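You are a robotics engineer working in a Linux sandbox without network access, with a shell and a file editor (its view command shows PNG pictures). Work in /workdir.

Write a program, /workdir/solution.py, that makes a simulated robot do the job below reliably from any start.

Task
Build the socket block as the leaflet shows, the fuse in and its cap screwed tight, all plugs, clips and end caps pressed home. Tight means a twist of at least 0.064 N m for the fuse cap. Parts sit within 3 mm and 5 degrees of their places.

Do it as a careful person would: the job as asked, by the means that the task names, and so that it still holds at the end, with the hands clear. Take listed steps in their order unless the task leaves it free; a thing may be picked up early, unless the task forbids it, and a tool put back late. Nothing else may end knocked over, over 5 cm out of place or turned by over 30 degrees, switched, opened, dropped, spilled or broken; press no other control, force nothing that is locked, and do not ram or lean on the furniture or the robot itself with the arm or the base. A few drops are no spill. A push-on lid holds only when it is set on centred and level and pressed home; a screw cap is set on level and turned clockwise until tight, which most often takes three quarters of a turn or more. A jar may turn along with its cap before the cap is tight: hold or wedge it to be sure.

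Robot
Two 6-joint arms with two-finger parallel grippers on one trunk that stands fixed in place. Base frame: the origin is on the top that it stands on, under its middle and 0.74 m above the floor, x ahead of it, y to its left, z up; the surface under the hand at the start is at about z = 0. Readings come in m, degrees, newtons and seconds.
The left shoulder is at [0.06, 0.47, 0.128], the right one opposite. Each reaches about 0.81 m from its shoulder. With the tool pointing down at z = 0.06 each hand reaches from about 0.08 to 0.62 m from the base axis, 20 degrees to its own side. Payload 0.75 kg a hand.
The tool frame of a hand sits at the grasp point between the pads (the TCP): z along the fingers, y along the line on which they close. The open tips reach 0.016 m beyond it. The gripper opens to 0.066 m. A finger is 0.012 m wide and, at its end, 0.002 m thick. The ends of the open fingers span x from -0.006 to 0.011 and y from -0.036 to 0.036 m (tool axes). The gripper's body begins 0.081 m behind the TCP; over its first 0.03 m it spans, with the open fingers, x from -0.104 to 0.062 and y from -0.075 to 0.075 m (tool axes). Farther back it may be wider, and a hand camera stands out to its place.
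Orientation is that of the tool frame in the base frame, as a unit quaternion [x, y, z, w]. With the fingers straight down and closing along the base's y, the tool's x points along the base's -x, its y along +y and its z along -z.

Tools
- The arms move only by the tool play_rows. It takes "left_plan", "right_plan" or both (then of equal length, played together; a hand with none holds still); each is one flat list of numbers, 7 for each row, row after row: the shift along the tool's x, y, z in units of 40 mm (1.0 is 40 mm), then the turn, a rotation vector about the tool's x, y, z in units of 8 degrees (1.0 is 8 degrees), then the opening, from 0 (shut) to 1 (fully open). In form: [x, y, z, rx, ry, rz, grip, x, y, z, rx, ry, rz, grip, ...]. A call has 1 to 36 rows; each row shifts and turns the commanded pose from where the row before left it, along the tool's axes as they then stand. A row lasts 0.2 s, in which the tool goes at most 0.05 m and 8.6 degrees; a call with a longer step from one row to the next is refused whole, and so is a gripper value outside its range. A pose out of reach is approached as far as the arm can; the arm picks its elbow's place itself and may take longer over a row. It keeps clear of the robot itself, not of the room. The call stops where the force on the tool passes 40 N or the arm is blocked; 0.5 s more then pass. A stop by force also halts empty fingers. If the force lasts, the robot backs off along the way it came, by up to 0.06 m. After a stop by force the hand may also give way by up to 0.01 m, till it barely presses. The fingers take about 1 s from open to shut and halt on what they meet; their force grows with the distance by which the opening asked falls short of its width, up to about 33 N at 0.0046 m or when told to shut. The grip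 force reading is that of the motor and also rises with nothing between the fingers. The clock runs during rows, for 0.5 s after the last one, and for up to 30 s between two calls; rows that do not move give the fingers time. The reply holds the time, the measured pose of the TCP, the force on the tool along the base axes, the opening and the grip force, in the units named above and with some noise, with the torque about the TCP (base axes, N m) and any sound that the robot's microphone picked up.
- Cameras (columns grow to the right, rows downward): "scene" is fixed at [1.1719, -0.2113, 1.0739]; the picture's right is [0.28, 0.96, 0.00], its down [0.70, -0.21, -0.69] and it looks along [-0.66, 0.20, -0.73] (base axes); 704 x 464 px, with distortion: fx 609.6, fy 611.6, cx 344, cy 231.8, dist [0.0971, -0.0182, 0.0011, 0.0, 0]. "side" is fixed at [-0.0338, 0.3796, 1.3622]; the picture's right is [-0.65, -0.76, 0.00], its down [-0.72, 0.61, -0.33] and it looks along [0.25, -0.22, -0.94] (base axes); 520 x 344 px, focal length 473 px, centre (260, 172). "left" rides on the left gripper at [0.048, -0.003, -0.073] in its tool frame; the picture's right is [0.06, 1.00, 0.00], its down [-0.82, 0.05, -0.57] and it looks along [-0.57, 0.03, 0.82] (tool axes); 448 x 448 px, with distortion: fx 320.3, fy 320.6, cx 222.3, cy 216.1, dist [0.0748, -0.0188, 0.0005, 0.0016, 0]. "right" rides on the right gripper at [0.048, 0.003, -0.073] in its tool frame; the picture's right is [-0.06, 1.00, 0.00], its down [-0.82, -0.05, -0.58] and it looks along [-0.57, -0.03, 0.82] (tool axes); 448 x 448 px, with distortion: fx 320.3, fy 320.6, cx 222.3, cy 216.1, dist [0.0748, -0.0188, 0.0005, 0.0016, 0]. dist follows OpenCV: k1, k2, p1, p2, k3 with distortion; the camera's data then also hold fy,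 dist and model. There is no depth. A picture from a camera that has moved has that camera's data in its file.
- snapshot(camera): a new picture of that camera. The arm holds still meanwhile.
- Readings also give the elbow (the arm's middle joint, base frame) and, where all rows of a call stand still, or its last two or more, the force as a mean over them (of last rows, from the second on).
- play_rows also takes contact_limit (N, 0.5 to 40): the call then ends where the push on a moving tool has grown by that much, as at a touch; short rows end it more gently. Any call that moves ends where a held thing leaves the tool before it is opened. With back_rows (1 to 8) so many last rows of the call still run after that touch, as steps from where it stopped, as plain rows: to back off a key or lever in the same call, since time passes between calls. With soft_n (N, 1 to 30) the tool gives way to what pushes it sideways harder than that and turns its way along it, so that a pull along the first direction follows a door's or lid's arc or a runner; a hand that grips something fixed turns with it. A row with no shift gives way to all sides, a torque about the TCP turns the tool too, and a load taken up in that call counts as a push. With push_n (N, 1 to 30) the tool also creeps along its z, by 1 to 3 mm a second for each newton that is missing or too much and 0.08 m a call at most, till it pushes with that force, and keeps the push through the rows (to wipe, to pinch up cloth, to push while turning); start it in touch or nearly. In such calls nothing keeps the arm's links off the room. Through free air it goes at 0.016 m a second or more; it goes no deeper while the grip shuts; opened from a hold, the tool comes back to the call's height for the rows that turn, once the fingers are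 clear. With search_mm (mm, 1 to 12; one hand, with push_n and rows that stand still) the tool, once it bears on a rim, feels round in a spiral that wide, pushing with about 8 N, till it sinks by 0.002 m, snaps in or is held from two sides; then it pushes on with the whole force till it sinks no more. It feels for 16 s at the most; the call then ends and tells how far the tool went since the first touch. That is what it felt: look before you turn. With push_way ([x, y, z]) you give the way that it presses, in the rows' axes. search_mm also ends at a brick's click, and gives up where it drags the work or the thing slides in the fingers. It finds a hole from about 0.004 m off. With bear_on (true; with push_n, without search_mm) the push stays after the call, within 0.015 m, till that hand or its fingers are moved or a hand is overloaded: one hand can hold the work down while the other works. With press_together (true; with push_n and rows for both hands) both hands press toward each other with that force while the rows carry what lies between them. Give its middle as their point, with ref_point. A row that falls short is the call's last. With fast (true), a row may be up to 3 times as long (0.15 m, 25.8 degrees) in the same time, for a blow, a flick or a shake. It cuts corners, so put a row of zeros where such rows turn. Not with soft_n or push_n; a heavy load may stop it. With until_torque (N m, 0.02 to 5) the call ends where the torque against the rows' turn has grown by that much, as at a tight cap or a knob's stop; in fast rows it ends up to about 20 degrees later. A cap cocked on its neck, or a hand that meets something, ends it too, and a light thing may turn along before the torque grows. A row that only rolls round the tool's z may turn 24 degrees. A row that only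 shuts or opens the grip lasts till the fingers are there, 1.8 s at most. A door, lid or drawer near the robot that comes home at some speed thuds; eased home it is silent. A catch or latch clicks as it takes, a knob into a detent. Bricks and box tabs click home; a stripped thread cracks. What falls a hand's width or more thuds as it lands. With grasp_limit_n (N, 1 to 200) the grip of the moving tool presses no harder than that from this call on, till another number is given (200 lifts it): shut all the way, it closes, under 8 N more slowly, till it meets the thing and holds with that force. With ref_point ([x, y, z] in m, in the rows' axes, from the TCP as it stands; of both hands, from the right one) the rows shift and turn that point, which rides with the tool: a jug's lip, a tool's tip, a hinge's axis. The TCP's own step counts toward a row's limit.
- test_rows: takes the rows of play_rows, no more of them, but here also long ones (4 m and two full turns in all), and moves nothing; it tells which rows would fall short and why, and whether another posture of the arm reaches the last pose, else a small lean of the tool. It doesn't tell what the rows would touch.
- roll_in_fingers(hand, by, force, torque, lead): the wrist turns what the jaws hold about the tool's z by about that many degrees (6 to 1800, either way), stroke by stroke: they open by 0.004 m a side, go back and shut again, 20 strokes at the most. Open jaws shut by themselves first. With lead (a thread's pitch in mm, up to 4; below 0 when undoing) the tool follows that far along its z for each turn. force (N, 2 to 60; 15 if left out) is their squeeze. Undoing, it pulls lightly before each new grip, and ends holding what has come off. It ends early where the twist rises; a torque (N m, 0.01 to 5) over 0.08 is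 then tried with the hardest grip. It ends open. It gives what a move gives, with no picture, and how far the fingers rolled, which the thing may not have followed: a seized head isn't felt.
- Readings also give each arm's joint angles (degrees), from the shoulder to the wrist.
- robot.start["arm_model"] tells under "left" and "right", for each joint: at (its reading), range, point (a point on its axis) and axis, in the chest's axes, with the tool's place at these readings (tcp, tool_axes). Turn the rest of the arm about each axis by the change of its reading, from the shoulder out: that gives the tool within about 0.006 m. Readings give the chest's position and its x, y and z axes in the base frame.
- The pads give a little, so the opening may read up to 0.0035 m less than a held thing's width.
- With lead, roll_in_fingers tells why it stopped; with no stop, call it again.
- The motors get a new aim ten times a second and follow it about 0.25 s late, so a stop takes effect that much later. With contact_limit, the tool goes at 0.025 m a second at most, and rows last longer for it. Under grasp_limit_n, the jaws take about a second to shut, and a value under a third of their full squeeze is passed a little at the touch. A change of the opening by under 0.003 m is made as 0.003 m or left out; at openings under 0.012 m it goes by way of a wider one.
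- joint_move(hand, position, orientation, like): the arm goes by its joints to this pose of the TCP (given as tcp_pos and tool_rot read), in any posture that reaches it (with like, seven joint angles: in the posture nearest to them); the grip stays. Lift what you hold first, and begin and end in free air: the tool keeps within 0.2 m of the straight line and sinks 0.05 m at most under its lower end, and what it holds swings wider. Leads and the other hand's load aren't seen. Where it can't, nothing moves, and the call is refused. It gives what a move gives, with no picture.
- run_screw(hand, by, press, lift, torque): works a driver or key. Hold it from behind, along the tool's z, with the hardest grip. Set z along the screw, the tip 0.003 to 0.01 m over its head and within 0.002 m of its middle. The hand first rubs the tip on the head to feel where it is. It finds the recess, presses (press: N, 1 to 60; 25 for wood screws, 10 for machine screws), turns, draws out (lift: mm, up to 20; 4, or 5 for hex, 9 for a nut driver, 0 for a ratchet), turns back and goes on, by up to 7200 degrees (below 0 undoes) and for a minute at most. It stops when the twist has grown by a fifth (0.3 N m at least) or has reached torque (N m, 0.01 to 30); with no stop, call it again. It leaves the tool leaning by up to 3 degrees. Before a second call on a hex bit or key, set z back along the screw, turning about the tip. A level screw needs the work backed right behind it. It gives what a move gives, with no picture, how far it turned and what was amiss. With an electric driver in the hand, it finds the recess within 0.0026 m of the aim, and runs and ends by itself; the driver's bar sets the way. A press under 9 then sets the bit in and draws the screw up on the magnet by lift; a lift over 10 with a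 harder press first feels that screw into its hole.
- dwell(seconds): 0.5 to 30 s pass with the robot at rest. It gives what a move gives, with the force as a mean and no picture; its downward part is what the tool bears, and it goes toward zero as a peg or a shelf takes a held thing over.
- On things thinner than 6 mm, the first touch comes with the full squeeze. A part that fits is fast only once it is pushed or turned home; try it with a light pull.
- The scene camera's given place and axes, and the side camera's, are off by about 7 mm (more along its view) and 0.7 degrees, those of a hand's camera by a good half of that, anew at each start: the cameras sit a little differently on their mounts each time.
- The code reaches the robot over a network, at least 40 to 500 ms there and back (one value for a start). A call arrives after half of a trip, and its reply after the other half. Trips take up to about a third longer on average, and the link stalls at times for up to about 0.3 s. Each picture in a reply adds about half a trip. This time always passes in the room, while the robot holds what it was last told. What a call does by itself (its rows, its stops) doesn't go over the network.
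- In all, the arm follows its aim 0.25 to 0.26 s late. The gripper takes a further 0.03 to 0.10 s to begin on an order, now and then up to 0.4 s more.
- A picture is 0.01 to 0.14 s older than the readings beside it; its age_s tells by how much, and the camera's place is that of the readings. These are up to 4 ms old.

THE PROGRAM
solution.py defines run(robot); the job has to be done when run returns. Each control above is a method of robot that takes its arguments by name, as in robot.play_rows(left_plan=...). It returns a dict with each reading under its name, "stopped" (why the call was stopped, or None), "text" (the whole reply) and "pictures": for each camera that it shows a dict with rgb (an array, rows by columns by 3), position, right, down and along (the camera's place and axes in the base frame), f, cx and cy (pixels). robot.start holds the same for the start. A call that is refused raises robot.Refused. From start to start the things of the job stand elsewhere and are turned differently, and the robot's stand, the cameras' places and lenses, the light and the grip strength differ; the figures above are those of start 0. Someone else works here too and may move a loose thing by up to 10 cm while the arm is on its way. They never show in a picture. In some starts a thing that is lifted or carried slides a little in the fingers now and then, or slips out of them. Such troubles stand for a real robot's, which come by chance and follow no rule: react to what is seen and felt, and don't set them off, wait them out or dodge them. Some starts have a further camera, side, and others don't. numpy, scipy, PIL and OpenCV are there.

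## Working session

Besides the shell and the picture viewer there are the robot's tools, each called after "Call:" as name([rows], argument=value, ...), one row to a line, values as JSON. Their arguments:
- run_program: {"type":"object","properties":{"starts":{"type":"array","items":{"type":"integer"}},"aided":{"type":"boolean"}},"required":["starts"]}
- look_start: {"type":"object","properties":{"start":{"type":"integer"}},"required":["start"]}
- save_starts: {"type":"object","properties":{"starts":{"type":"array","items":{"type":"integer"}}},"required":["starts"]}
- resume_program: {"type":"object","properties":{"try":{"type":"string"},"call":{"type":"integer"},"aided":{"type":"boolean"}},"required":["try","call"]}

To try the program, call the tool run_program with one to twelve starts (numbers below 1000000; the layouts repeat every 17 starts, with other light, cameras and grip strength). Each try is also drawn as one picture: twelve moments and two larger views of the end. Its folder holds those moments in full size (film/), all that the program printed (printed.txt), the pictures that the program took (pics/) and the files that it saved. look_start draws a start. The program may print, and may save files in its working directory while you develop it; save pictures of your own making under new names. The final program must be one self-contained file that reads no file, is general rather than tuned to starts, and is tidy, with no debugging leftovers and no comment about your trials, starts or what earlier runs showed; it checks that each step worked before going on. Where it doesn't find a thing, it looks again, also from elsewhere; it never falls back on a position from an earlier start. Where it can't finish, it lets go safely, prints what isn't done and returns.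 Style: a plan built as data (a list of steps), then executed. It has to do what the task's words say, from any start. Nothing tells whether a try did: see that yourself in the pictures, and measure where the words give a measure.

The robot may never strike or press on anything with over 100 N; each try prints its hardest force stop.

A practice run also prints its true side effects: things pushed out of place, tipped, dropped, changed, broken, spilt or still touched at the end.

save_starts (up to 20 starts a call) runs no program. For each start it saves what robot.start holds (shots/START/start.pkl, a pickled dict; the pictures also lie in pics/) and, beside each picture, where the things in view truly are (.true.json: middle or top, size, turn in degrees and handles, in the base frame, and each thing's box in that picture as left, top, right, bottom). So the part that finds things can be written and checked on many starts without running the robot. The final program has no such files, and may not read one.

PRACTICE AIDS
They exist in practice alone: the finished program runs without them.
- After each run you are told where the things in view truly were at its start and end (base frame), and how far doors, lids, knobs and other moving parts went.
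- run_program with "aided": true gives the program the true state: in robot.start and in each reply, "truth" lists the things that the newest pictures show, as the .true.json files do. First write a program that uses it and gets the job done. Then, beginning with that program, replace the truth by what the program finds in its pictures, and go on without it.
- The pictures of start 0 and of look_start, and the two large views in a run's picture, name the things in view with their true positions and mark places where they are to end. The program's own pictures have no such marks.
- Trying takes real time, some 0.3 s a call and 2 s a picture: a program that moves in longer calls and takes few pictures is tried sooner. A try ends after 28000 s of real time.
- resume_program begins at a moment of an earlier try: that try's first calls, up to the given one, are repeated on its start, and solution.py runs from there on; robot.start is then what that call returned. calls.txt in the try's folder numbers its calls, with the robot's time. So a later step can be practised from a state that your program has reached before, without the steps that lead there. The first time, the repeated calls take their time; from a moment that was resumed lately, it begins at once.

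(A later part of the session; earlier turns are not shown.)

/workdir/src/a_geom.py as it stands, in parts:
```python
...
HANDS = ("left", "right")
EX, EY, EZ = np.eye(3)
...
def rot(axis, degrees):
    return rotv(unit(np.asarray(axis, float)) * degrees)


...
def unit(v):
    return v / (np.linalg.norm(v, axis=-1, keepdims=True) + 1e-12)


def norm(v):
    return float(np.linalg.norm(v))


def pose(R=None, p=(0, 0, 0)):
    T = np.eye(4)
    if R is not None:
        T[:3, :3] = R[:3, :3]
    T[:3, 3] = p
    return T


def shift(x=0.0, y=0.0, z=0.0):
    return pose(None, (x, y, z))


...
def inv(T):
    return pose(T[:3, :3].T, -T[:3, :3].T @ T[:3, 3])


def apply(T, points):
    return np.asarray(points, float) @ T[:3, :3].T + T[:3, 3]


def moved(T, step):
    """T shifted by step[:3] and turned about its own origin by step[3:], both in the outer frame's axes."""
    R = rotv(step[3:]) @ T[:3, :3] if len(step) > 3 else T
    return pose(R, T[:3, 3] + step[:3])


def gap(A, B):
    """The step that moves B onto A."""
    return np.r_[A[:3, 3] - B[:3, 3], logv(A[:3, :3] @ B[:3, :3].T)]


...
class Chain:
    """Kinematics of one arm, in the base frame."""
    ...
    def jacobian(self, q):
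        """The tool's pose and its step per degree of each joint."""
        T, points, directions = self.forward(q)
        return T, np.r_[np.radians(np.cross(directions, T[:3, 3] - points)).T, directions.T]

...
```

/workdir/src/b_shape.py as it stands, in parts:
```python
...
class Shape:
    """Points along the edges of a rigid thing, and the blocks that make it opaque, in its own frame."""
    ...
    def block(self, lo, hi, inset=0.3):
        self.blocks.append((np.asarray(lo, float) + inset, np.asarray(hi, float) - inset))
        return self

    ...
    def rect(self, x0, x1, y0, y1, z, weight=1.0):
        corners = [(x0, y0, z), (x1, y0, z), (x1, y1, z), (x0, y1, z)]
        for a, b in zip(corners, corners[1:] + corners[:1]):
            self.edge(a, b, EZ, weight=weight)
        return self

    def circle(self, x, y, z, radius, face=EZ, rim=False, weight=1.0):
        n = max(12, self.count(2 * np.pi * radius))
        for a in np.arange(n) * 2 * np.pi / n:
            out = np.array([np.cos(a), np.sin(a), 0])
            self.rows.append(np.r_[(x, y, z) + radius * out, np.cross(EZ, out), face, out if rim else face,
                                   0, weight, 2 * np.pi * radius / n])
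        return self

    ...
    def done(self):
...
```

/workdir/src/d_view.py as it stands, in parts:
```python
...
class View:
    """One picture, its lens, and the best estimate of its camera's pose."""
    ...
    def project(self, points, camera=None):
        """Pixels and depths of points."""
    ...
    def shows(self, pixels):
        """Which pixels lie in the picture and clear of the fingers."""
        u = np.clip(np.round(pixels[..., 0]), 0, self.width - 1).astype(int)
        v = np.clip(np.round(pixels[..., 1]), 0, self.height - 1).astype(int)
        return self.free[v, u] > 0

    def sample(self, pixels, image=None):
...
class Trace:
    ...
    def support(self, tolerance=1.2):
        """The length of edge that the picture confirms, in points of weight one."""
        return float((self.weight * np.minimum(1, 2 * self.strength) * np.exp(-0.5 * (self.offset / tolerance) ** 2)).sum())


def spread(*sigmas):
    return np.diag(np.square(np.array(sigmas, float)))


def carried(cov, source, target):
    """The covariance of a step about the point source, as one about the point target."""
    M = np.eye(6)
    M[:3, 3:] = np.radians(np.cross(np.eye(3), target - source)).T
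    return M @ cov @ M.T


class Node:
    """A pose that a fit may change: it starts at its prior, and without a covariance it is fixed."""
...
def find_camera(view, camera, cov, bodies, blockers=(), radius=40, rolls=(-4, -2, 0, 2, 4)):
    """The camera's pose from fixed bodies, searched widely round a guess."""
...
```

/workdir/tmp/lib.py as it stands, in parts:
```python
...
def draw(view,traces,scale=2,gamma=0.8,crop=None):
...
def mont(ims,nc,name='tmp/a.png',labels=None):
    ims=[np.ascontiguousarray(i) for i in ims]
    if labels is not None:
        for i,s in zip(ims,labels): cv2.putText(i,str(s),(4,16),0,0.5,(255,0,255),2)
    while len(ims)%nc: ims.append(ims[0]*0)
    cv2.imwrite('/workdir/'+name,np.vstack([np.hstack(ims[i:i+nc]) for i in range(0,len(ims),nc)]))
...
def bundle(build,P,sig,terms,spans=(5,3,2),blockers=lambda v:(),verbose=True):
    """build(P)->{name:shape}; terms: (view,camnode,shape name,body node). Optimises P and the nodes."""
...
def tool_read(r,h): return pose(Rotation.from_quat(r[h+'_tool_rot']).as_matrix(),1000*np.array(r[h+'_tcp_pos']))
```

View /workdir/tmp/a.png

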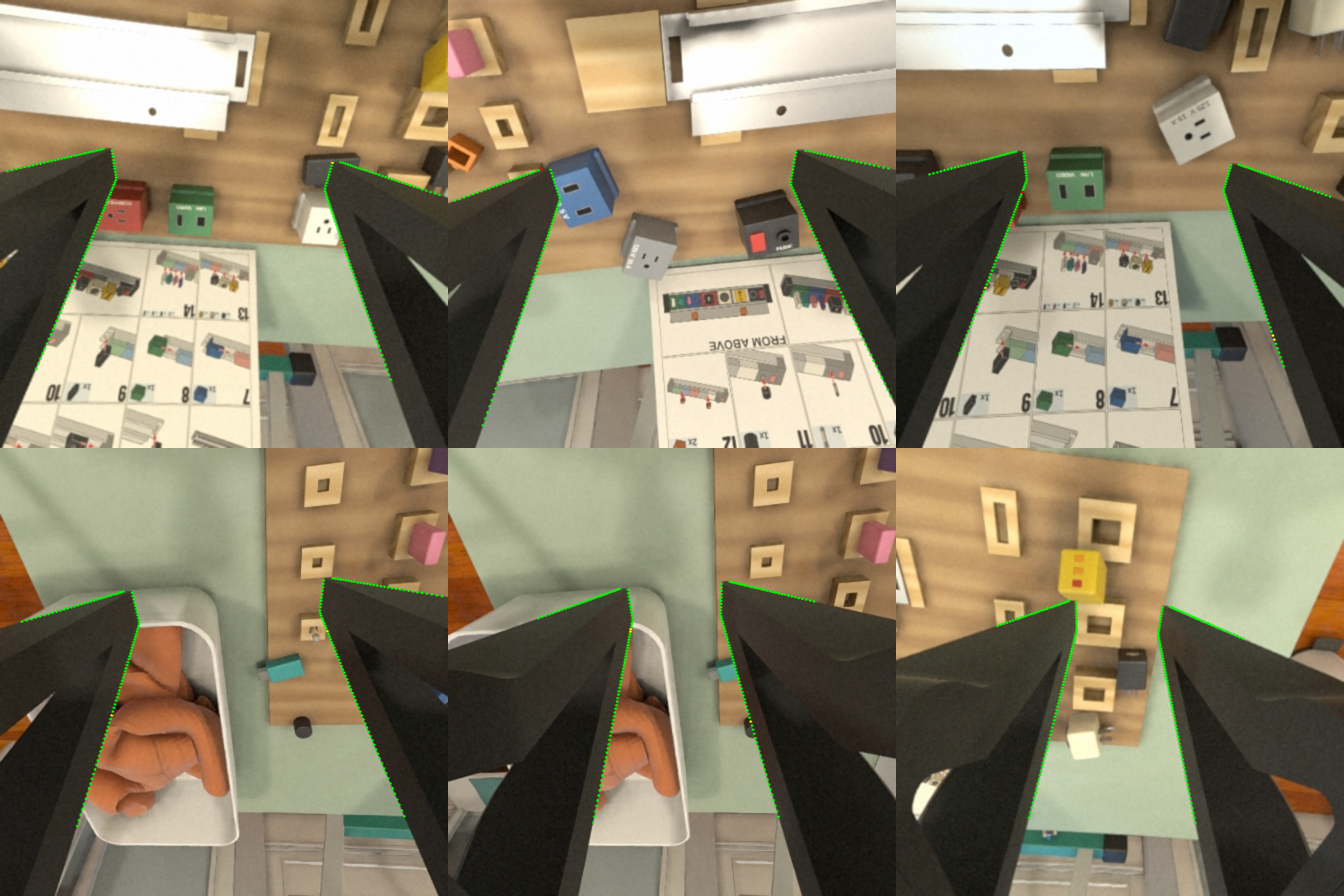

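```bash
cd /workdir; cat > tmp/board.py <<'EOF'
exec(open('/workdir/tmp/lib.py').read())
FING=dict(xn=8.0,xf=-1.9,zt=16.0,yo=2.0,ax=13.6,ay=14.0,cx=-20.3,cy=5.05)
def mask_fingers(v,mount,w):
    for s in (-1,1):
        pts=np.array([(8.0,0,16),(8.0,2,16),(13.6,14,-12),(15,80,-12),(-40,80,-50),(-27.5,7,-55),(-1.9,0,16)],float)
        pts[:,1]=s*(pts[:,1]+w/2)
        dense=np.concatenate([np.linspace(a,b,8) for a,b in zip(pts,np.roll(pts,-1,0))])
        px=np.round(v.project(dense,mount)[0]).astype(np.int32)
        cv2.fillPoly(v.free,[px],0); cv2.polylines(v.free,[px],True,0,7)
P=dict(xc=315,yc=32.5,L=174,zf=14,wf=29.5,wi=23,sw=16,s0=4.7,s1=13.7,wl=19.7,zl=28,xs=62,zs=14,xh=48,yh=76,rh=3.5,pw=32,p0=2,p1=68,pz=14,
 bx0=205,bx1=528,by0=-387,by1=456,hx=14,hy=14,hz=22,hh=4,cx0=248,cx1=308,ux=17,uy=13,uz=22,uhx=7,uhy=3.5,ex=26,ey=14,ez=18,ehx=16,ehy=4.5,qx=23.5,qy=23.5,qz=32,qh=11,q1=341,q2=428,fx=13,fz=22,fh=4,u3=405,u2=350,u1=295)
def build(P):
    g=type('o',(),P);S=Shape(2.5);xc,yc=g.xc,g.yc
    S.box((g.bx0,g.by0,0),(g.bx1,g.by1,10),weight=0.6,foot=0)
    S.box((xc-g.wf,yc-g.L,10),(xc+g.wf,yc+g.L,g.zf),foot=0.0)
    Lw=g.L-g.wl
    for s in (-1,1):
        a,b=sorted((xc+s*g.wi,xc+s*g.wf)); S.rect(a,b,yc-Lw,yc+Lw,g.zl); S.block((a,yc-Lw,g.zl-3),(b,yc+Lw,g.zl)); a,b=sorted((xc+s*(g.wf-3),xc+s*g.wf)); S.block((a,yc-Lw,10),(b,yc+Lw,g.zl))
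        a,b=sorted((yc+s*(g.L-g.s0),yc+s*(g.L-g.s1))); S.rect(xc-g.sw,xc+g.sw,a,b,g.zf)
        S.circle(xc+g.xh,yc+s*g.yh,g.zs,g.rh)
    S.box((xc+g.wf,yc-Lw,10),(xc+g.xs,yc+Lw,g.zs),foot=0)
    S.box((xc-g.pw,yc-g.L-g.p1,10),(xc+g.pw,yc-g.L-g.p0,g.pz),foot=0)
    def holder(x,y,hx,hy,z,a,b):
        S.box((x-hx,y-hy,10),(x+hx,y+hy,z),foot=0.0); S.rect(x-a,x+a,y-b,y+b,z)
    for x in (g.cx0,g.cx1): holder(x,-340,g.hx,g.hy,g.hz,g.hh,g.hh)
    holder(375,-340,g.fx,g.fx,g.fz,g.fh,g.fh)
    for x in (240,g.u1,g.u2,g.u3): holder(x,-265,g.ux,g.uy,g.uz,g.uhx,g.uhy)
    for x in (260,355): holder(x,300,g.ex,g.ey,g.ez,g.ehx,g.ehy)
    for x in (255,g.q1,g.q2): holder(x,390,g.qx,g.qy,g.qz,g.qh,g.qh)
    return {'b':S.done()}
mounts={k[1]:shift(-0.5)@v for k,v in pickle.load(open('tmp/mounts.pkl','rb')).items() if k[0]==0}
def load(run,k):
    d=pickle.load(open(f'runs/{run}/v{k}.pkl','rb'));h=d['cam'];v=View(d['pic']);v.d=d;v.hand=h
    mask_fingers(v,mounts[h],d['read'][h+'_width']*1000);return v
if __name__=='__main__':
    S=build(P)['b'];views=[];t=time.time()
    for k in list(range(60))+list(range(66,126)):
        v=load('005_start0',k);v.k=k
        tcp=(v.read@inv(mounts[v.hand]))[:3,3]
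        cov=carried(spread(10,10,8,3,3,3),tcp,v.read[:3,3])
        n=find_camera(v,v.read,cov,[(S,np.eye(4))],radius=50); v.node=Node(n.T,cov,v.read); v.share=n.share; v.sup=n.support; views.append(v)
    print(time.time()-t); print([round(v.share,2) for v in views])
    good=[v for v in views if v.share>0.25 and v.sup>40]
    P,tr=bundle(build,P,{'*':5},[(v,v.node,'b',Node(np.eye(4))) for v in good],(8,6,5,4,3,3,2))
    pickle.dump((P,{v.k:v.node.T for v in good}),open('tmp/board.pkl','wb'))
    ii=np.linspace(0,len(good)-1,9).astype(int)
    mont([draw(good[i],[tr[i]],1) for i in ii],3,labels=[good[i].k for i in ii])
EOF
time python3 tmp/board.py
```

```text
26.522273778915405
[np.float64(0.76), np.float64(0.57), np.float64(0.61), np.float64(0.75), np.float64(0.78), np.float64(0.69), np.float64(0.82), np.float64(0.64), np.float64(0.74), np.float64(0.75), np.float64(0.66), np.float64(0.56), np.float64(0.7), np.float64(0.57), np.float64(0.65), np.float64(0.83), np.float64(0.6), np.float64(0.78), np.float64(0.86), np.float64(0.67), np.float64(0.61), np.float64(0.75), np.float64(0.6), np.float64(0.65), np.float64(0.64), np.float64(0.72), np.float64(0.44), np.float64(0.57), np.float64(0.67), np.float64(0.58), np.float64(0.57), np.float64(0.79), np.float64(0.6), np.float64(0.59), np.float64(0.81), np.float64(0.62), np.float64(0.63), np.float64(0.5), np.float64(0.55), np.float64(0.61), np.float64(0.6), np.float64(0.69), np.float64(0.51), np.float64(0.71), np.float64(0.75), np.float64(0.68), np.float64(0.6), np.float64(0.61), np.float64(0.72), np.float64(0.84), np.float64(0.52), np.float64(0.65), np.float64(0.63), np.float64(0.64), np.float64(0.73), np.float64(0.6), np.float64(0.74), np.float64(0.73), np.float64(0.64), np.float64(0.96), np.float64(0.77), np.float64(0.83), np.float64(0.75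), np.float64(0.74), np.float64(0.73), np.float64(0.76), np.float64(0.73), np.float64(0.72), np.float64(0.74), np.float64(0.71), np.float64(0.63), np.float64(0.73), np.float64(0.76), np.float64(0.63), np.float64(0.7), np.float64(0.69), np.float64(0.77), np.float64(0.66), np.float64(0.75), np.float64(0.74), np.float64(0.73), np.float64(0.75), np.float64(0.77), np.float64(0.86), np.float64(0.75), np.float64(0.7), np.float64(0.75), np.float64(0.64), np.float64(0.79), np.float64(0.58), np.float64(0.72), np.float64(0.73), np.float64(0.65), np.float64(0.63), np.float64(0.65), np.float64(0.72), np.float64(0.72), np.float64(0.72), np.float64(0.72), np.float64(0.75), np.float64(1.0), np.float64(0.84), np.float64(0.7), np.float64(0.85), np.float64(0.78), np.float64(0.73), np.float64(0.76), np.float64(0.67), np.float64(0.76), np.float64(0.89), np.float64(0.69), np.float64(0.58), np.float64(0.8), np.float64(0.66), np.float64(0.72), np.float64(0.74), np.float64(0.7), np.float64(0.66), np.float64(0.6), np.float64(0.88)]
span 8 share 0.647
span 6 share 0.715
span 5 share 0.743
span 4 share 0.761
span 3 share 0.769
span 3 share 0.77
span 2 share 0.77
xc=315.00 yc=31.02 L=172.91 zf=17.93 wf=28.80 wi=21.82 sw=15.43 s0=4.60 s1=13.40 wl=18.60 zl=31.41 xs=60.15 zs=18.06 xh=46.94 yh=78.51 rh=3.92 pw=31.87 p0=1.32 p1=66.27 pz=17.92 bx0=205.13 bx1=525.04 by0=-384.51 by1=454.74 hx=13.89 hy=13.91 hz=20.26 hh=4.29 cx0=249.99 cx1=309.94 ux=16.91 uy=12.98 uz=26.12 uhx=6.84 uhy=4.57 ex=25.98 ey=14.01 ez=20.23 ehx=15.80 ehy=4.78 qx=22.98 qy=23.01 qz=33.29 qh=9.49 q1=340.13 q2=425.06 fx=11.92 fz=26.27 fh=3.89 u3=405.02 u2=350.02 u1=294.95
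real	1m6.633s
user	1m7.274s
sys	0m1.140s
```

View /workdir/tmp/a.png

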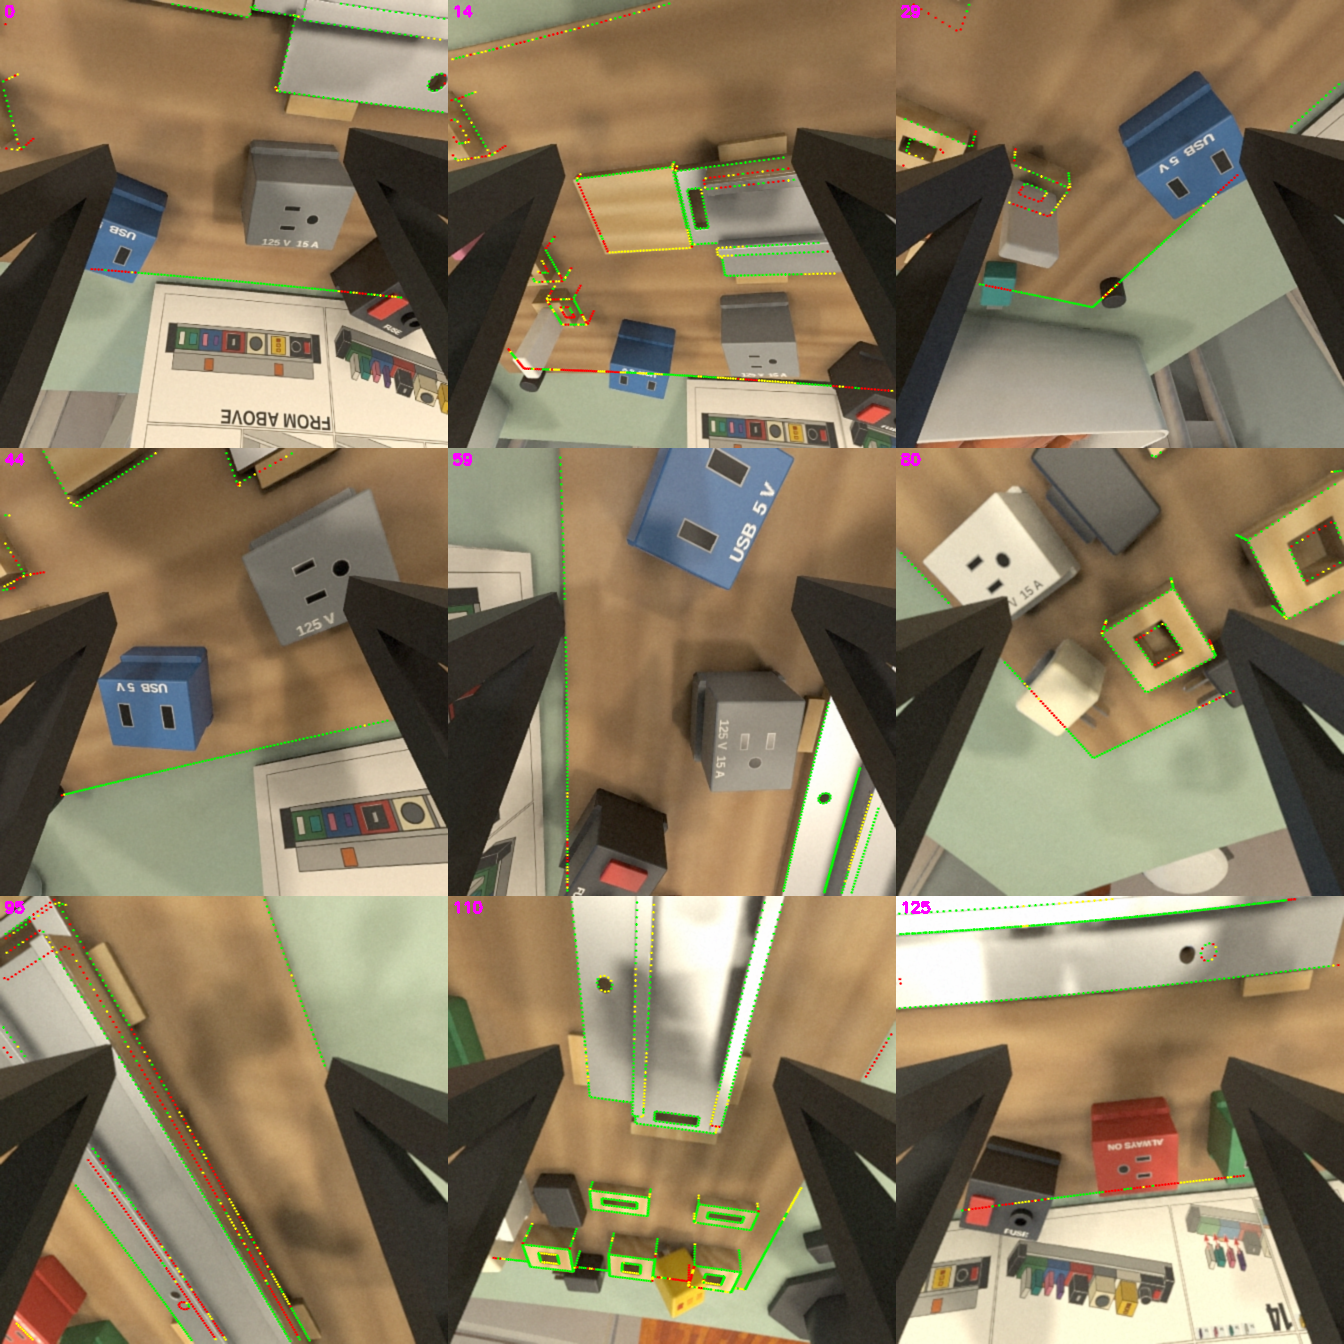

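```bash
cd /workdir; cat > tmp/err.py <<'EOF'
__name__='x'
exec(open('/workdir/tmp/board.py').read())
P,T=pickle.load(open('tmp/board.pkl','rb'));S=build(P)['b']
st=pickle.load(open('shots/0/start.pkl','rb'))
chest=pose(np.array(st['chest axes']).T,1000*np.array(st['chest position']))
out={h:[] for h in HANDS}
for k in sorted(T):
    v=load('005_start0',k);h=v.hand;ch=Chain(st['arm_model'][h],chest)
    given=inv(tool_read(st,h))@View(st['pictures'][h]).read
    rd=v.read@inv(given); n=Node(T[k],spread(20,20,20,5,5,5)); fit([(v,n,S,Node(np.eye(4)))],(3,2))
    tr=n.T@inv(mounts[h]); q=np.array(v.d['read'][h+'_joint angles'])[ch.keep]
    F,J=ch.jacobian(q); e=gap(tr,rd); C=carried(n.cov,n.T[:3,3],tr[:3,3])
    out[h].append(dict(k=k,q=q,e=e,C=C,J=J,rd=rd,fk=gap(F,rd),share=n.share,f=np.r_[v.d['read'][h+'_ft_force'],v.d['read'][h+'_moment']],cmd=gap(rd,pose(v.d['cmd'][1],1000*v.d['cmd'][0])),ch=ch))
pickle.dump(out,open('tmp/err.pkl','wb'))
for h in HANDS:
    D=[d for d in out[h] if d['share']>0.7 and np.sqrt(np.diag(d['C']))[:3].max()<0.8]
    print(h,len(D),'fk-read',np.mean([d['fk'] for d in D],0),np.std([d['fk'] for d in D],0))
    print(' read-cmd',np.mean([d['cmd'] for d in D],0),np.std([d['cmd'] for d in D],0))
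    for d in D[:22]: print(d['k'],np.round(d['q']),d['e'],np.linalg.solve(d['J'],d['e']))
EOF
python3 tmp/err.py
```

```text
Traceback (most recent call last):
  File "/workdir/tmp/err.py", line 14, in <module>
    pickle.dump(out,open('tmp/err.pkl','wb'))
    ~~~~~~~~~~~^^^^^^^^^^^^^^^^^^^^^^^^^^^^^^
_pickle.PicklingError: Can't pickle <class 'x.Chain'>: import of module 'x' failed
```

```bash
cd /workdir; sed -i 's/,ch=ch))/))/' tmp/err.py; python3 tmp/err.py
```

```text
left 48 fk-read [-0.37  0.4   0.24  0.04 -0.   -0.06] [0.47 0.68 0.35 0.11 0.08 0.04]
 read-cmd [ 0.87 -0.94  1.74 -0.45  0.08 -0.46] [2.42 1.86 5.5  0.65 0.44 0.31]
66 [ 52.   8. 107.  -6.  86.  55.] [0.18 5.52 3.21 0.82 1.28 2.91] [-1.34  0.12 -0.51  1.03  1.94  1.03]
67 [49. 23. 80.  1. 66. 63.] [6.61 5.16 1.37 0.08 5.48 2.55] [-2.55  2.37 -4.47  4.34  5.79 -0.93]
68 [ 62.  13.  91.   8.  80. 126.] [ 0.62  7.83 -0.35  1.86  1.79  2.22] [-0.99  0.21 -0.05  0.73  2.14  1.38]
69 [ 42.  -3. 117.   0.  80.   9.] [-0.42  3.83  2.61  0.42  2.11  2.96] [-1.57  0.5  -0.81  1.42  2.14  0.86]
70 [36. 18. 89. -4. 89.  9.] [-0.73  3.88  2.76  0.07  1.69  2.75] [-1.11  0.36 -0.87  1.35  2.    1.18]
71 [ 32.   4. 106.  -5.  86.   4.] [-1.12  3.27  2.31 -0.05  1.77  2.94] [-1.31  0.47 -0.86  1.42  1.95  1.04]
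72 [ 45.  13.  93.  16.  82. -11.] [ 0.57 -1.44  4.14  0.39  2.87  2.26] [-0.86  1.18 -1.96  1.84  2.7   1.74]
74 [ 72.  -4. 117. -12.  68. 112.] [2.45 7.98 1.63 0.88 1.49 3.33] [-1.61 -0.19 -0.27  1.43  1.96  0.79]
75 [ 50.  14.  89.   1.  79. 157.] [ 1.7   6.1  -1.38  1.59  2.6   2.87] [-1.23  1.26 -1.45  1.04  3.06  1.47]
76 [ 43.  10. 100.   3.  79. 151.] [0.2  5.12 2.88 0.73 2.32 2.77] [-1.33  0.57 -1.08  1.27  2.66  1.15]
77 [ 29.   9. 100.  -1.  50. 155.] [ 0.    4.9  -1.48 -0.74  2.71  2.76] [-1.08  0.68 -1.14  1.64  2.47  1.2 ]
78 [ 49.   5. 111.  -1.  72. 151.] [0.08 6.02 2.43 0.84 2.12 3.02] [-1.47  0.33 -0.75  1.32  2.46  0.96]
79 [ 19.  13.  95.   2.  74. 144.] [-1.26  2.63  1.79 -0.38  2.27  2.63] [-0.87  0.75 -1.37  1.19  2.59  1.49]
80 [ 15.   4. 106.   8.  66.  60.] [-0.65  1.46  1.1  -1.03  2.2   2.63] [-0.95  0.7  -1.09  1.46  2.1   1.44]
81 [35. 15. 83. 10. 85. 65.] [-0.09  4.29  3.28  0.03  2.33  2.18] [-1.12  0.45 -1.04  1.36  2.31  1.29]
82 [ 24. -15. 127.   9.  59.  98.] [-0.51  2.37  0.49 -0.65  2.68  2.63] [-1.37  0.83 -0.96  1.51  2.19  1.05]
83 [ 67.  -2. 121. -21.  57. 133.] [4.24 8.67 1.66 0.27 1.57 3.96] [-1.94 -0.22 -0.47  1.86  1.84  0.57]
84 [27. 18. 88.  5. 85. 75.] [-0.79  3.1   2.91 -0.01  2.05  2.46] [-0.93  0.56 -1.15  1.17  2.3   1.43]
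85 [ 18.  -8. 125.  -8.  62.   1.] [-1.25  1.82  0.36 -0.87  1.89  3.24] [-1.23  0.8  -1.08  1.73  1.95  0.97]
86 [ 32.   2. 104. -11.  79. -30.] [-1.71  3.86  0.91 -0.55  1.86  3.07] [-1.32  0.44 -0.85  1.7   1.9   0.95]
87 [ 22.  10.  94.  -6.  70. -70.] [-1.4   2.91  0.05 -1.11  2.34  2.91] [-1.09  0.8  -1.38  1.91  2.47  1.09]
88 [ 32.  -9. 121.  13.  67.  15.] [-1.02  1.83  1.53 -0.14  2.53  2.4 ] [-1.12  0.61 -0.79  1.33  2.06  1.23]
right 40 fk-read [ 0.42 -0.33  0.16 -0.01  0.05  0.04] [0.49 0.64 0.29 0.07 0.07 0.04]
 read-cmd [-0.76  0.35 -1.13 -0.25  0.21 -0.09] [1.39 1.42 4.75 0.52 0.49 0.27]
0 [45. 19. 86.  2. 73. 32.] [ 2.05 -8.23  2.36 -2.3  -1.02 -0.91] [ 0.14 -0.39  0.04 -2.52  1.2   1.74]
1 [ 38.  -9. 125.   6.  61.  87.] [ 3.02 -0.18  0.91 -2.47 -0.76 -0.33] [ 1.31  0.83 -1.25 -2.9   1.09  3.03]
2 [30.  7. 97. -2. 80. 20.] [ 2.11 -1.1   1.93 -2.98 -1.12 -1.11] [ 1.29  0.52 -0.97 -3.02  1.08  3.09]
3 [ 47.  24.  76.  -0.  82. -41.] [  4.31 -10.32   0.41  -1.69  -0.92  -1.37] [-0.47 -0.52  0.76 -1.82  0.38  1.19]
4 [ 61.  24.  84.   4.  65. -32.] [ 2.2  -0.99  0.91 -1.64 -1.57 -0.82] [ 0.67  0.34 -0.89 -2.62  1.08  2.38]
5 [39. 23. 75.  8. 88. 14.] [  6.57 -11.41   4.47  -2.92   0.88  -1.14] [-0.91  1.15 -2.65 -1.72  3.91  0.98]
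6 [60. 49. 37. -3. 93. 87.] [ 0.25 -1.7   3.28 -0.02 -1.68 -1.39] [ 0.42 -1.59  2.42 -1.49 -1.56  1.79]
8 [57. 26. 71.  9. 83. 83.] [ 2.56 -3.19  6.81 -2.69 -0.49 -1.53] [ 0.31  0.83 -2.87 -1.99  3.65  2.66]
9 [47. 24. 81.  0. 77. 10.] [ 2.41 -8.74  2.7  -2.35 -1.23 -0.93] [ 0.1  -0.47  0.23 -2.51  1.1   1.71]
10 [ 62.  -2. 117. -14.  66. -54.] [ 6.35 -6.19  4.57 -1.6  -2.57 -0.58] [ 0.31 -0.41  0.03 -3.18  1.1   2.03]
12 [ 34.  17.  89.   6.  75. -86.] [  3.   -10.59  -0.43  -2.4   -0.72  -1.  ] [-0.3  -0.24  0.3  -2.47  0.56  1.45]
13 [ 46.  -6. 114.   2.  75.  14.] [ 4.15 -1.75  2.15 -2.36 -1.46 -0.83] [ 0.91  0.57 -1.11 -2.7   1.13  2.62]
15 [ 64.  38.  50. -10. 100.   7.] [ 6.3  -9.1   7.58 -0.88 -0.46 -1.93] [-0.85 -0.58 -0.28 -0.71  1.6   0.79]
17 [56. 33. 64. -8. 81. 31.] [ 1.67 -6.64  4.16 -1.78 -1.78 -1.7 ] [ 0.4  -0.59  0.43 -2.52  0.96  2.33]
18 [51. 22. 85. 11. 60. 46.] [-0.51 -5.79  0.11 -2.34 -0.73 -0.85] [ 0.54 -0.29 -0.03 -2.85  1.26  2.56]
19 [ 74.   7. 105. -20.  83.   0.] [ 6.56 -5.51  7.62 -0.25 -2.73 -0.84] [ 0.01 -1.05  0.42 -2.39  0.75  1.64]
20 [ 50. -11. 120. -11.  77. -30.] [ 6.43 -1.38  4.3  -1.93 -2.23 -0.97] [ 0.79  0.57 -1.04 -2.8   1.02  2.55]
21 [ 47.  38.  57. -11. 104. -55.] [ 6.75 -9.98  1.45 -1.87 -0.26 -1.74] [-0.97  0.63 -0.95 -1.26  1.64  0.59]
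23 [ 47. -11. 125.  14.  67.   9.] [  2.86 -10.91   1.04  -2.48  -0.8   -0.22] [-0.38 -0.57  0.01 -2.64  1.58  1.29]
25 [ 62.  19.  90. -23.  66. -51.] [ 4.6  -6.86  4.71  0.22 -2.34 -1.07] [-0.07 -1.32  1.68 -2.48 -0.92  2.31]
27 [ 46.  22.  88. -12.  83.  45.] [ 1.99  1.5   4.87 -2.05 -2.34 -0.35] [ 1.24  0.2  -0.9  -2.68  1.02  2.4 ]
30 [ 38.  17.  95. -11.  79.  96.] [ 4.    1.73  3.27 -2.67 -1.9  -0.8 ] [ 1.28  0.85 -1.5  -2.87  1.39  2.98]
```

```bash
cd /workdir; cat > tmp/err2.py <<'EOF'
__name__='x'
exec(open('/workdir/tmp/board.py').read())
P,T=pickle.load(open('tmp/board.pkl','rb'))
st=pickle.load(open('shots/0/start.pkl','rb'))
chest=pose(np.array(st['chest axes']).T,1000*np.array(st['chest position']))
views=[]
for k in list(range(60))+list(range(66,126)):
    v=load('005_start0',k);h=v.hand;ch=Chain(st['arm_model'][h],chest);v.k=k
    given=inv(tool_read(st,h))@View(st['pictures'][h]).read
    v.rd=v.read@inv(given); v.q=np.array(v.d['read'][h+'_joint angles'])[ch.keep]; v.J=ch.jacobian(v.q)[1]; views.append(v)
off={'left':np.array([-1.2,.55,-1,1.4,2.2,1.15]),'right':np.array([1.25,.6,-1.1,-2.85,1.1,2.9])}
for v in views:
    tool=moved(v.rd,v.J@off[v.hand]); v.prior=tool@mounts[v.hand]
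    v.node=Node(v.prior,carried(spread(2,2,2,.5,.5,.5),tool[:3,3],v.prior[:3,3]))
P['yc']=35;P['L']=170; P['yh']=75
P,tr=bundle(build,P,{'*':5},[(v,v.node,'b',Node(np.eye(4))) for v in views],(16,12,10,8,6,5,4,3,2))
pickle.dump((P,{v.k:v.node.T for v in views}),open('tmp/board2.pkl','wb'))
print(np.round([t.support()/t.weight.sum() for t in tr],1))
ii=[0,14,29,5,21,89,104,119,61]
mont([draw(views[i],[tr[i]],1) for i in ii],3,labels=[views[i].k for i in ii])
EOF
python3 tmp/err2.py
```

```text
span 16 share 0.341
span 12 share 0.695
span 10 share 0.738
span 8 share 0.758
span 6 share 0.78
span 5 share 0.793
span 4 share 0.799
span 3 share 0.805
span 2 share 0.805
xc=314.87 yc=35.01 L=169.10 zf=17.58 wf=28.66 wi=21.58 sw=15.46 s0=0.02 s1=13.46 wl=18.68 zl=31.16 xs=59.86 zs=17.94 xh=46.71 yh=74.95 rh=3.91 pw=31.82 p0=1.20 p1=65.78 pz=17.82 bx0=205.32 bx1=525.01 by0=-384.37 by1=454.61 hx=13.89 hy=13.88 hz=20.10 hh=4.28 cx0=250.02 cx1=309.97 ux=16.90 uy=12.94 uz=26.09 uhx=6.85 uhy=4.64 ex=25.97 ey=14.01 ez=20.05 ehx=15.79 ehy=4.78 qx=22.98 qy=23.01 qz=33.12 qh=9.49 q1=340.09 q2=425.04 fx=11.92 fz=26.20 fh=3.88 u3=404.87 u2=349.91 u1=294.89
[0.8 0.9 0.8 0.7 0.9 0.8 0.8 0.7 0.8 0.8 0.8 0.8 0.9 0.9 0.8 0.9 0.7 0.8 0.8 0.8 0.9 0.8 0.7 0.8 0.8 0.7 0.9 0.8 0.6 0.7 0.9 1.  0.8 0.8 0.8 0.7 0.8 0.8 0.8 0.9 0.8 0.8
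 0.9 0.8 0.9 0.8 0.8 0.8 0.9 1.  0.6 0.8 0.7 0.8 0.8 0.8 0.8 0.8 0.8 0.9 0.9 0.9 0.6 0.9 0.9 0.9 0.9 0.8 0.8 0.8 0.8 0.9 0.8 0.8 0.8 0.9 0.9 0.7 0.9 0.8 0.9 0.9 0.9 0.9
 0.8 0.7 0.8 0.7 0.8 0.6 0.8 0.8 0.8 0.8 0.7 0.8 0.9 0.9 0.8 0.9 1.  0.9 0.6 0.8 0.9 0.8 0.8 0.8 0.8 0.9 0.8 0.7 0.8 0.7 0.8 0.8 0.8 0.7 0.7 0.9]
```

View /workdir/tmp/a.png

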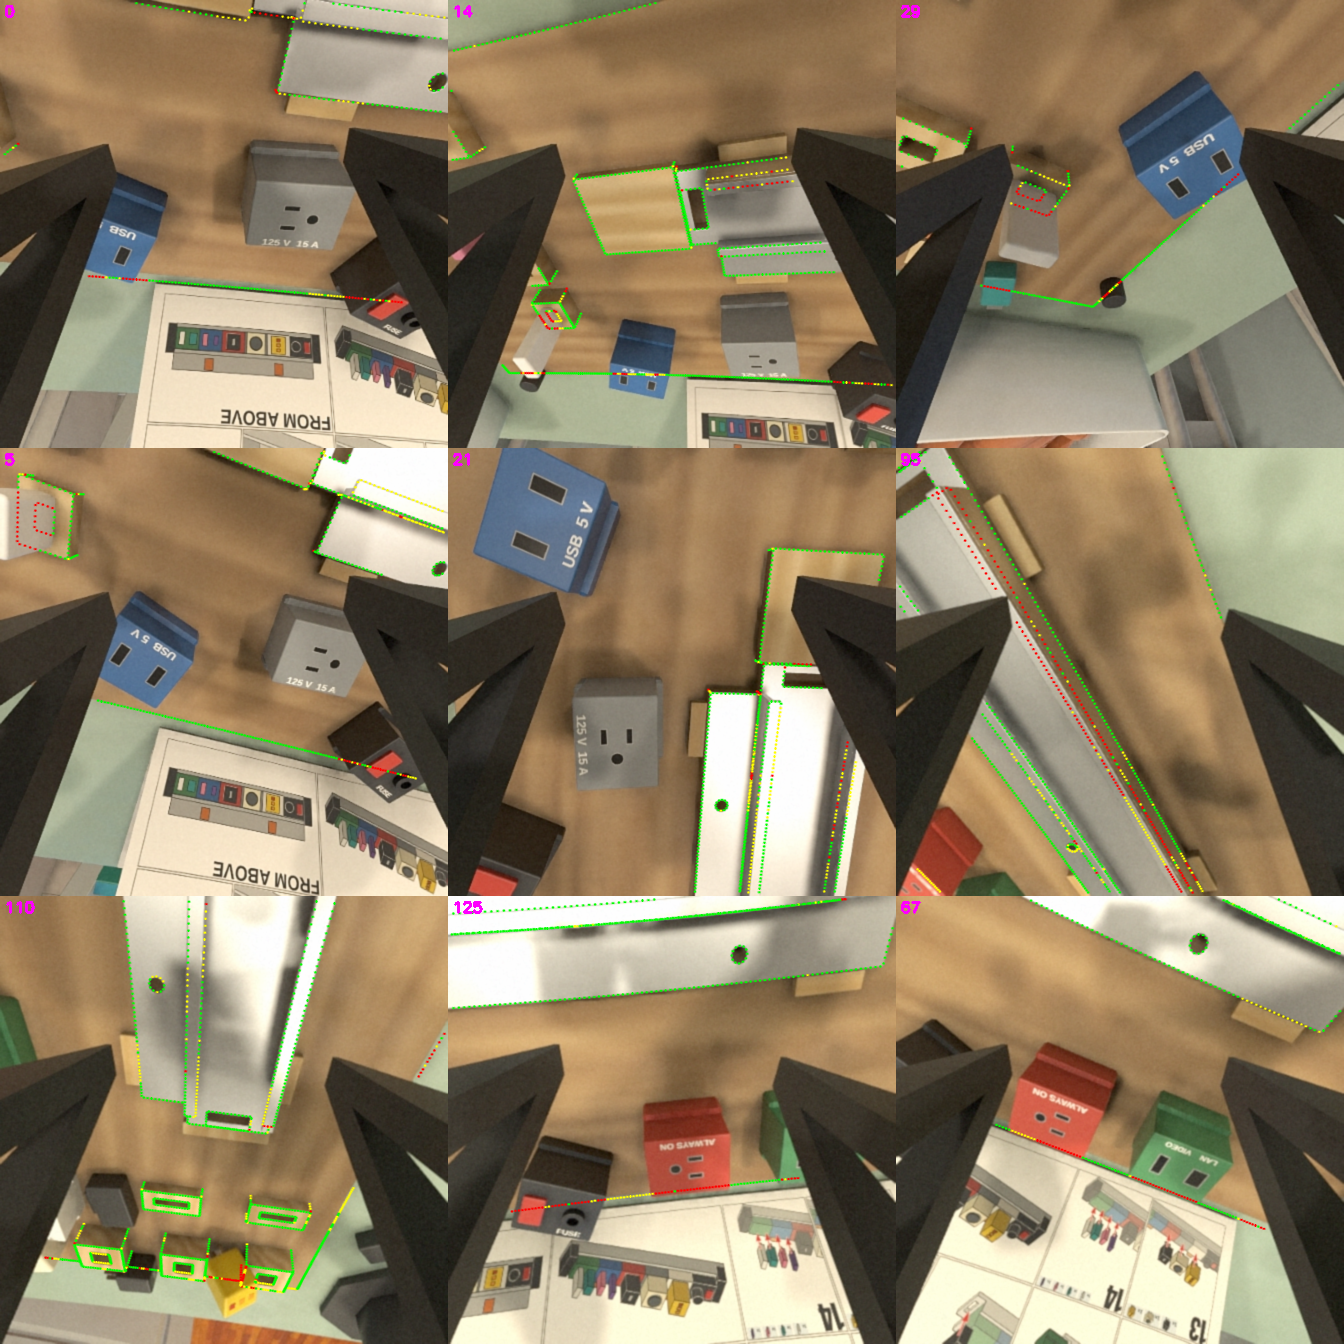

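```bash
cd /workdir; cat > tmp/ortho.py <<'EOF'
__name__='x'
exec(open('/workdir/tmp/board.py').read())
P,T=pickle.load(open('tmp/board2.pkl','rb'))
views=[]
for k in T:
    v=load('005_start0',k);v.pose=T[k];views.append(v)
def ortho(F,w,h,res,n=5):
    # F: frame; image right=+x, up=+y
    xs=np.arange(-w/2,w/2,res)+res/2; ys=-(np.arange(-h/2,h/2,res)+res/2)
    pts=apply(F,np.stack([*np.meshgrid(xs,ys),np.zeros((len(ys),len(xs)))],-1))
    c=[]
    for v in views:
        px,d=v.project(pts[::8,::8]); vis=v.shows(px).mean(); e=v.pose[:3,3]-F[:3,3]
        c.append((vis**3*(unit(e)@F[:3,2])/norm(e),v))
    c.sort(key=lambda a:-a[0]); st=[]
    for _,v in c[:n]:
        px,d=v.project(pts); im=v.sample(px); im[~v.shows(px)]=np.nan; st.append(im)
    return np.nan_to_num(np.nanmedian(st,0)).astype(np.uint8)[:,:,::-1]
ims=[]
for c,yaw,z in (((494,-8),65,50),((466,309),180,50),((428,-96),93,50),((470,75),-90,50),((463,-199),-109,50),((470,155),-90,50)):
    im=ortho(pose(rot(EZ,yaw),(*c,z)),64,64,1/7,1); im=(255*(im/255)**0.7).astype(np.uint8).copy()
    for t in range(-30,31,5):
        l=10 if t%10 else 20; p=int(224+7*t); cv2.line(im,(p,0),(p,l),(0,255,255),1); cv2.line(im,(0,p),(l,p),(0,255,255),1)
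    ims.append(im)
mont(ims,3)
a=ortho(pose(rot(EZ,-90),(330,-115,16)),168,140,1/4,7);b=ortho(pose(rot(EZ,-90),(330,185,16)),168,140,1/4,7)
mont([b,a],2,'tmp/b.png')
EOF
python3 tmp/ortho.py 2>&1 | grep -v -i warn
```

```text
  return np.nan_to_num(np.nanmedian(st,0)).astype(np.uint8)[:,:,::-1]
```

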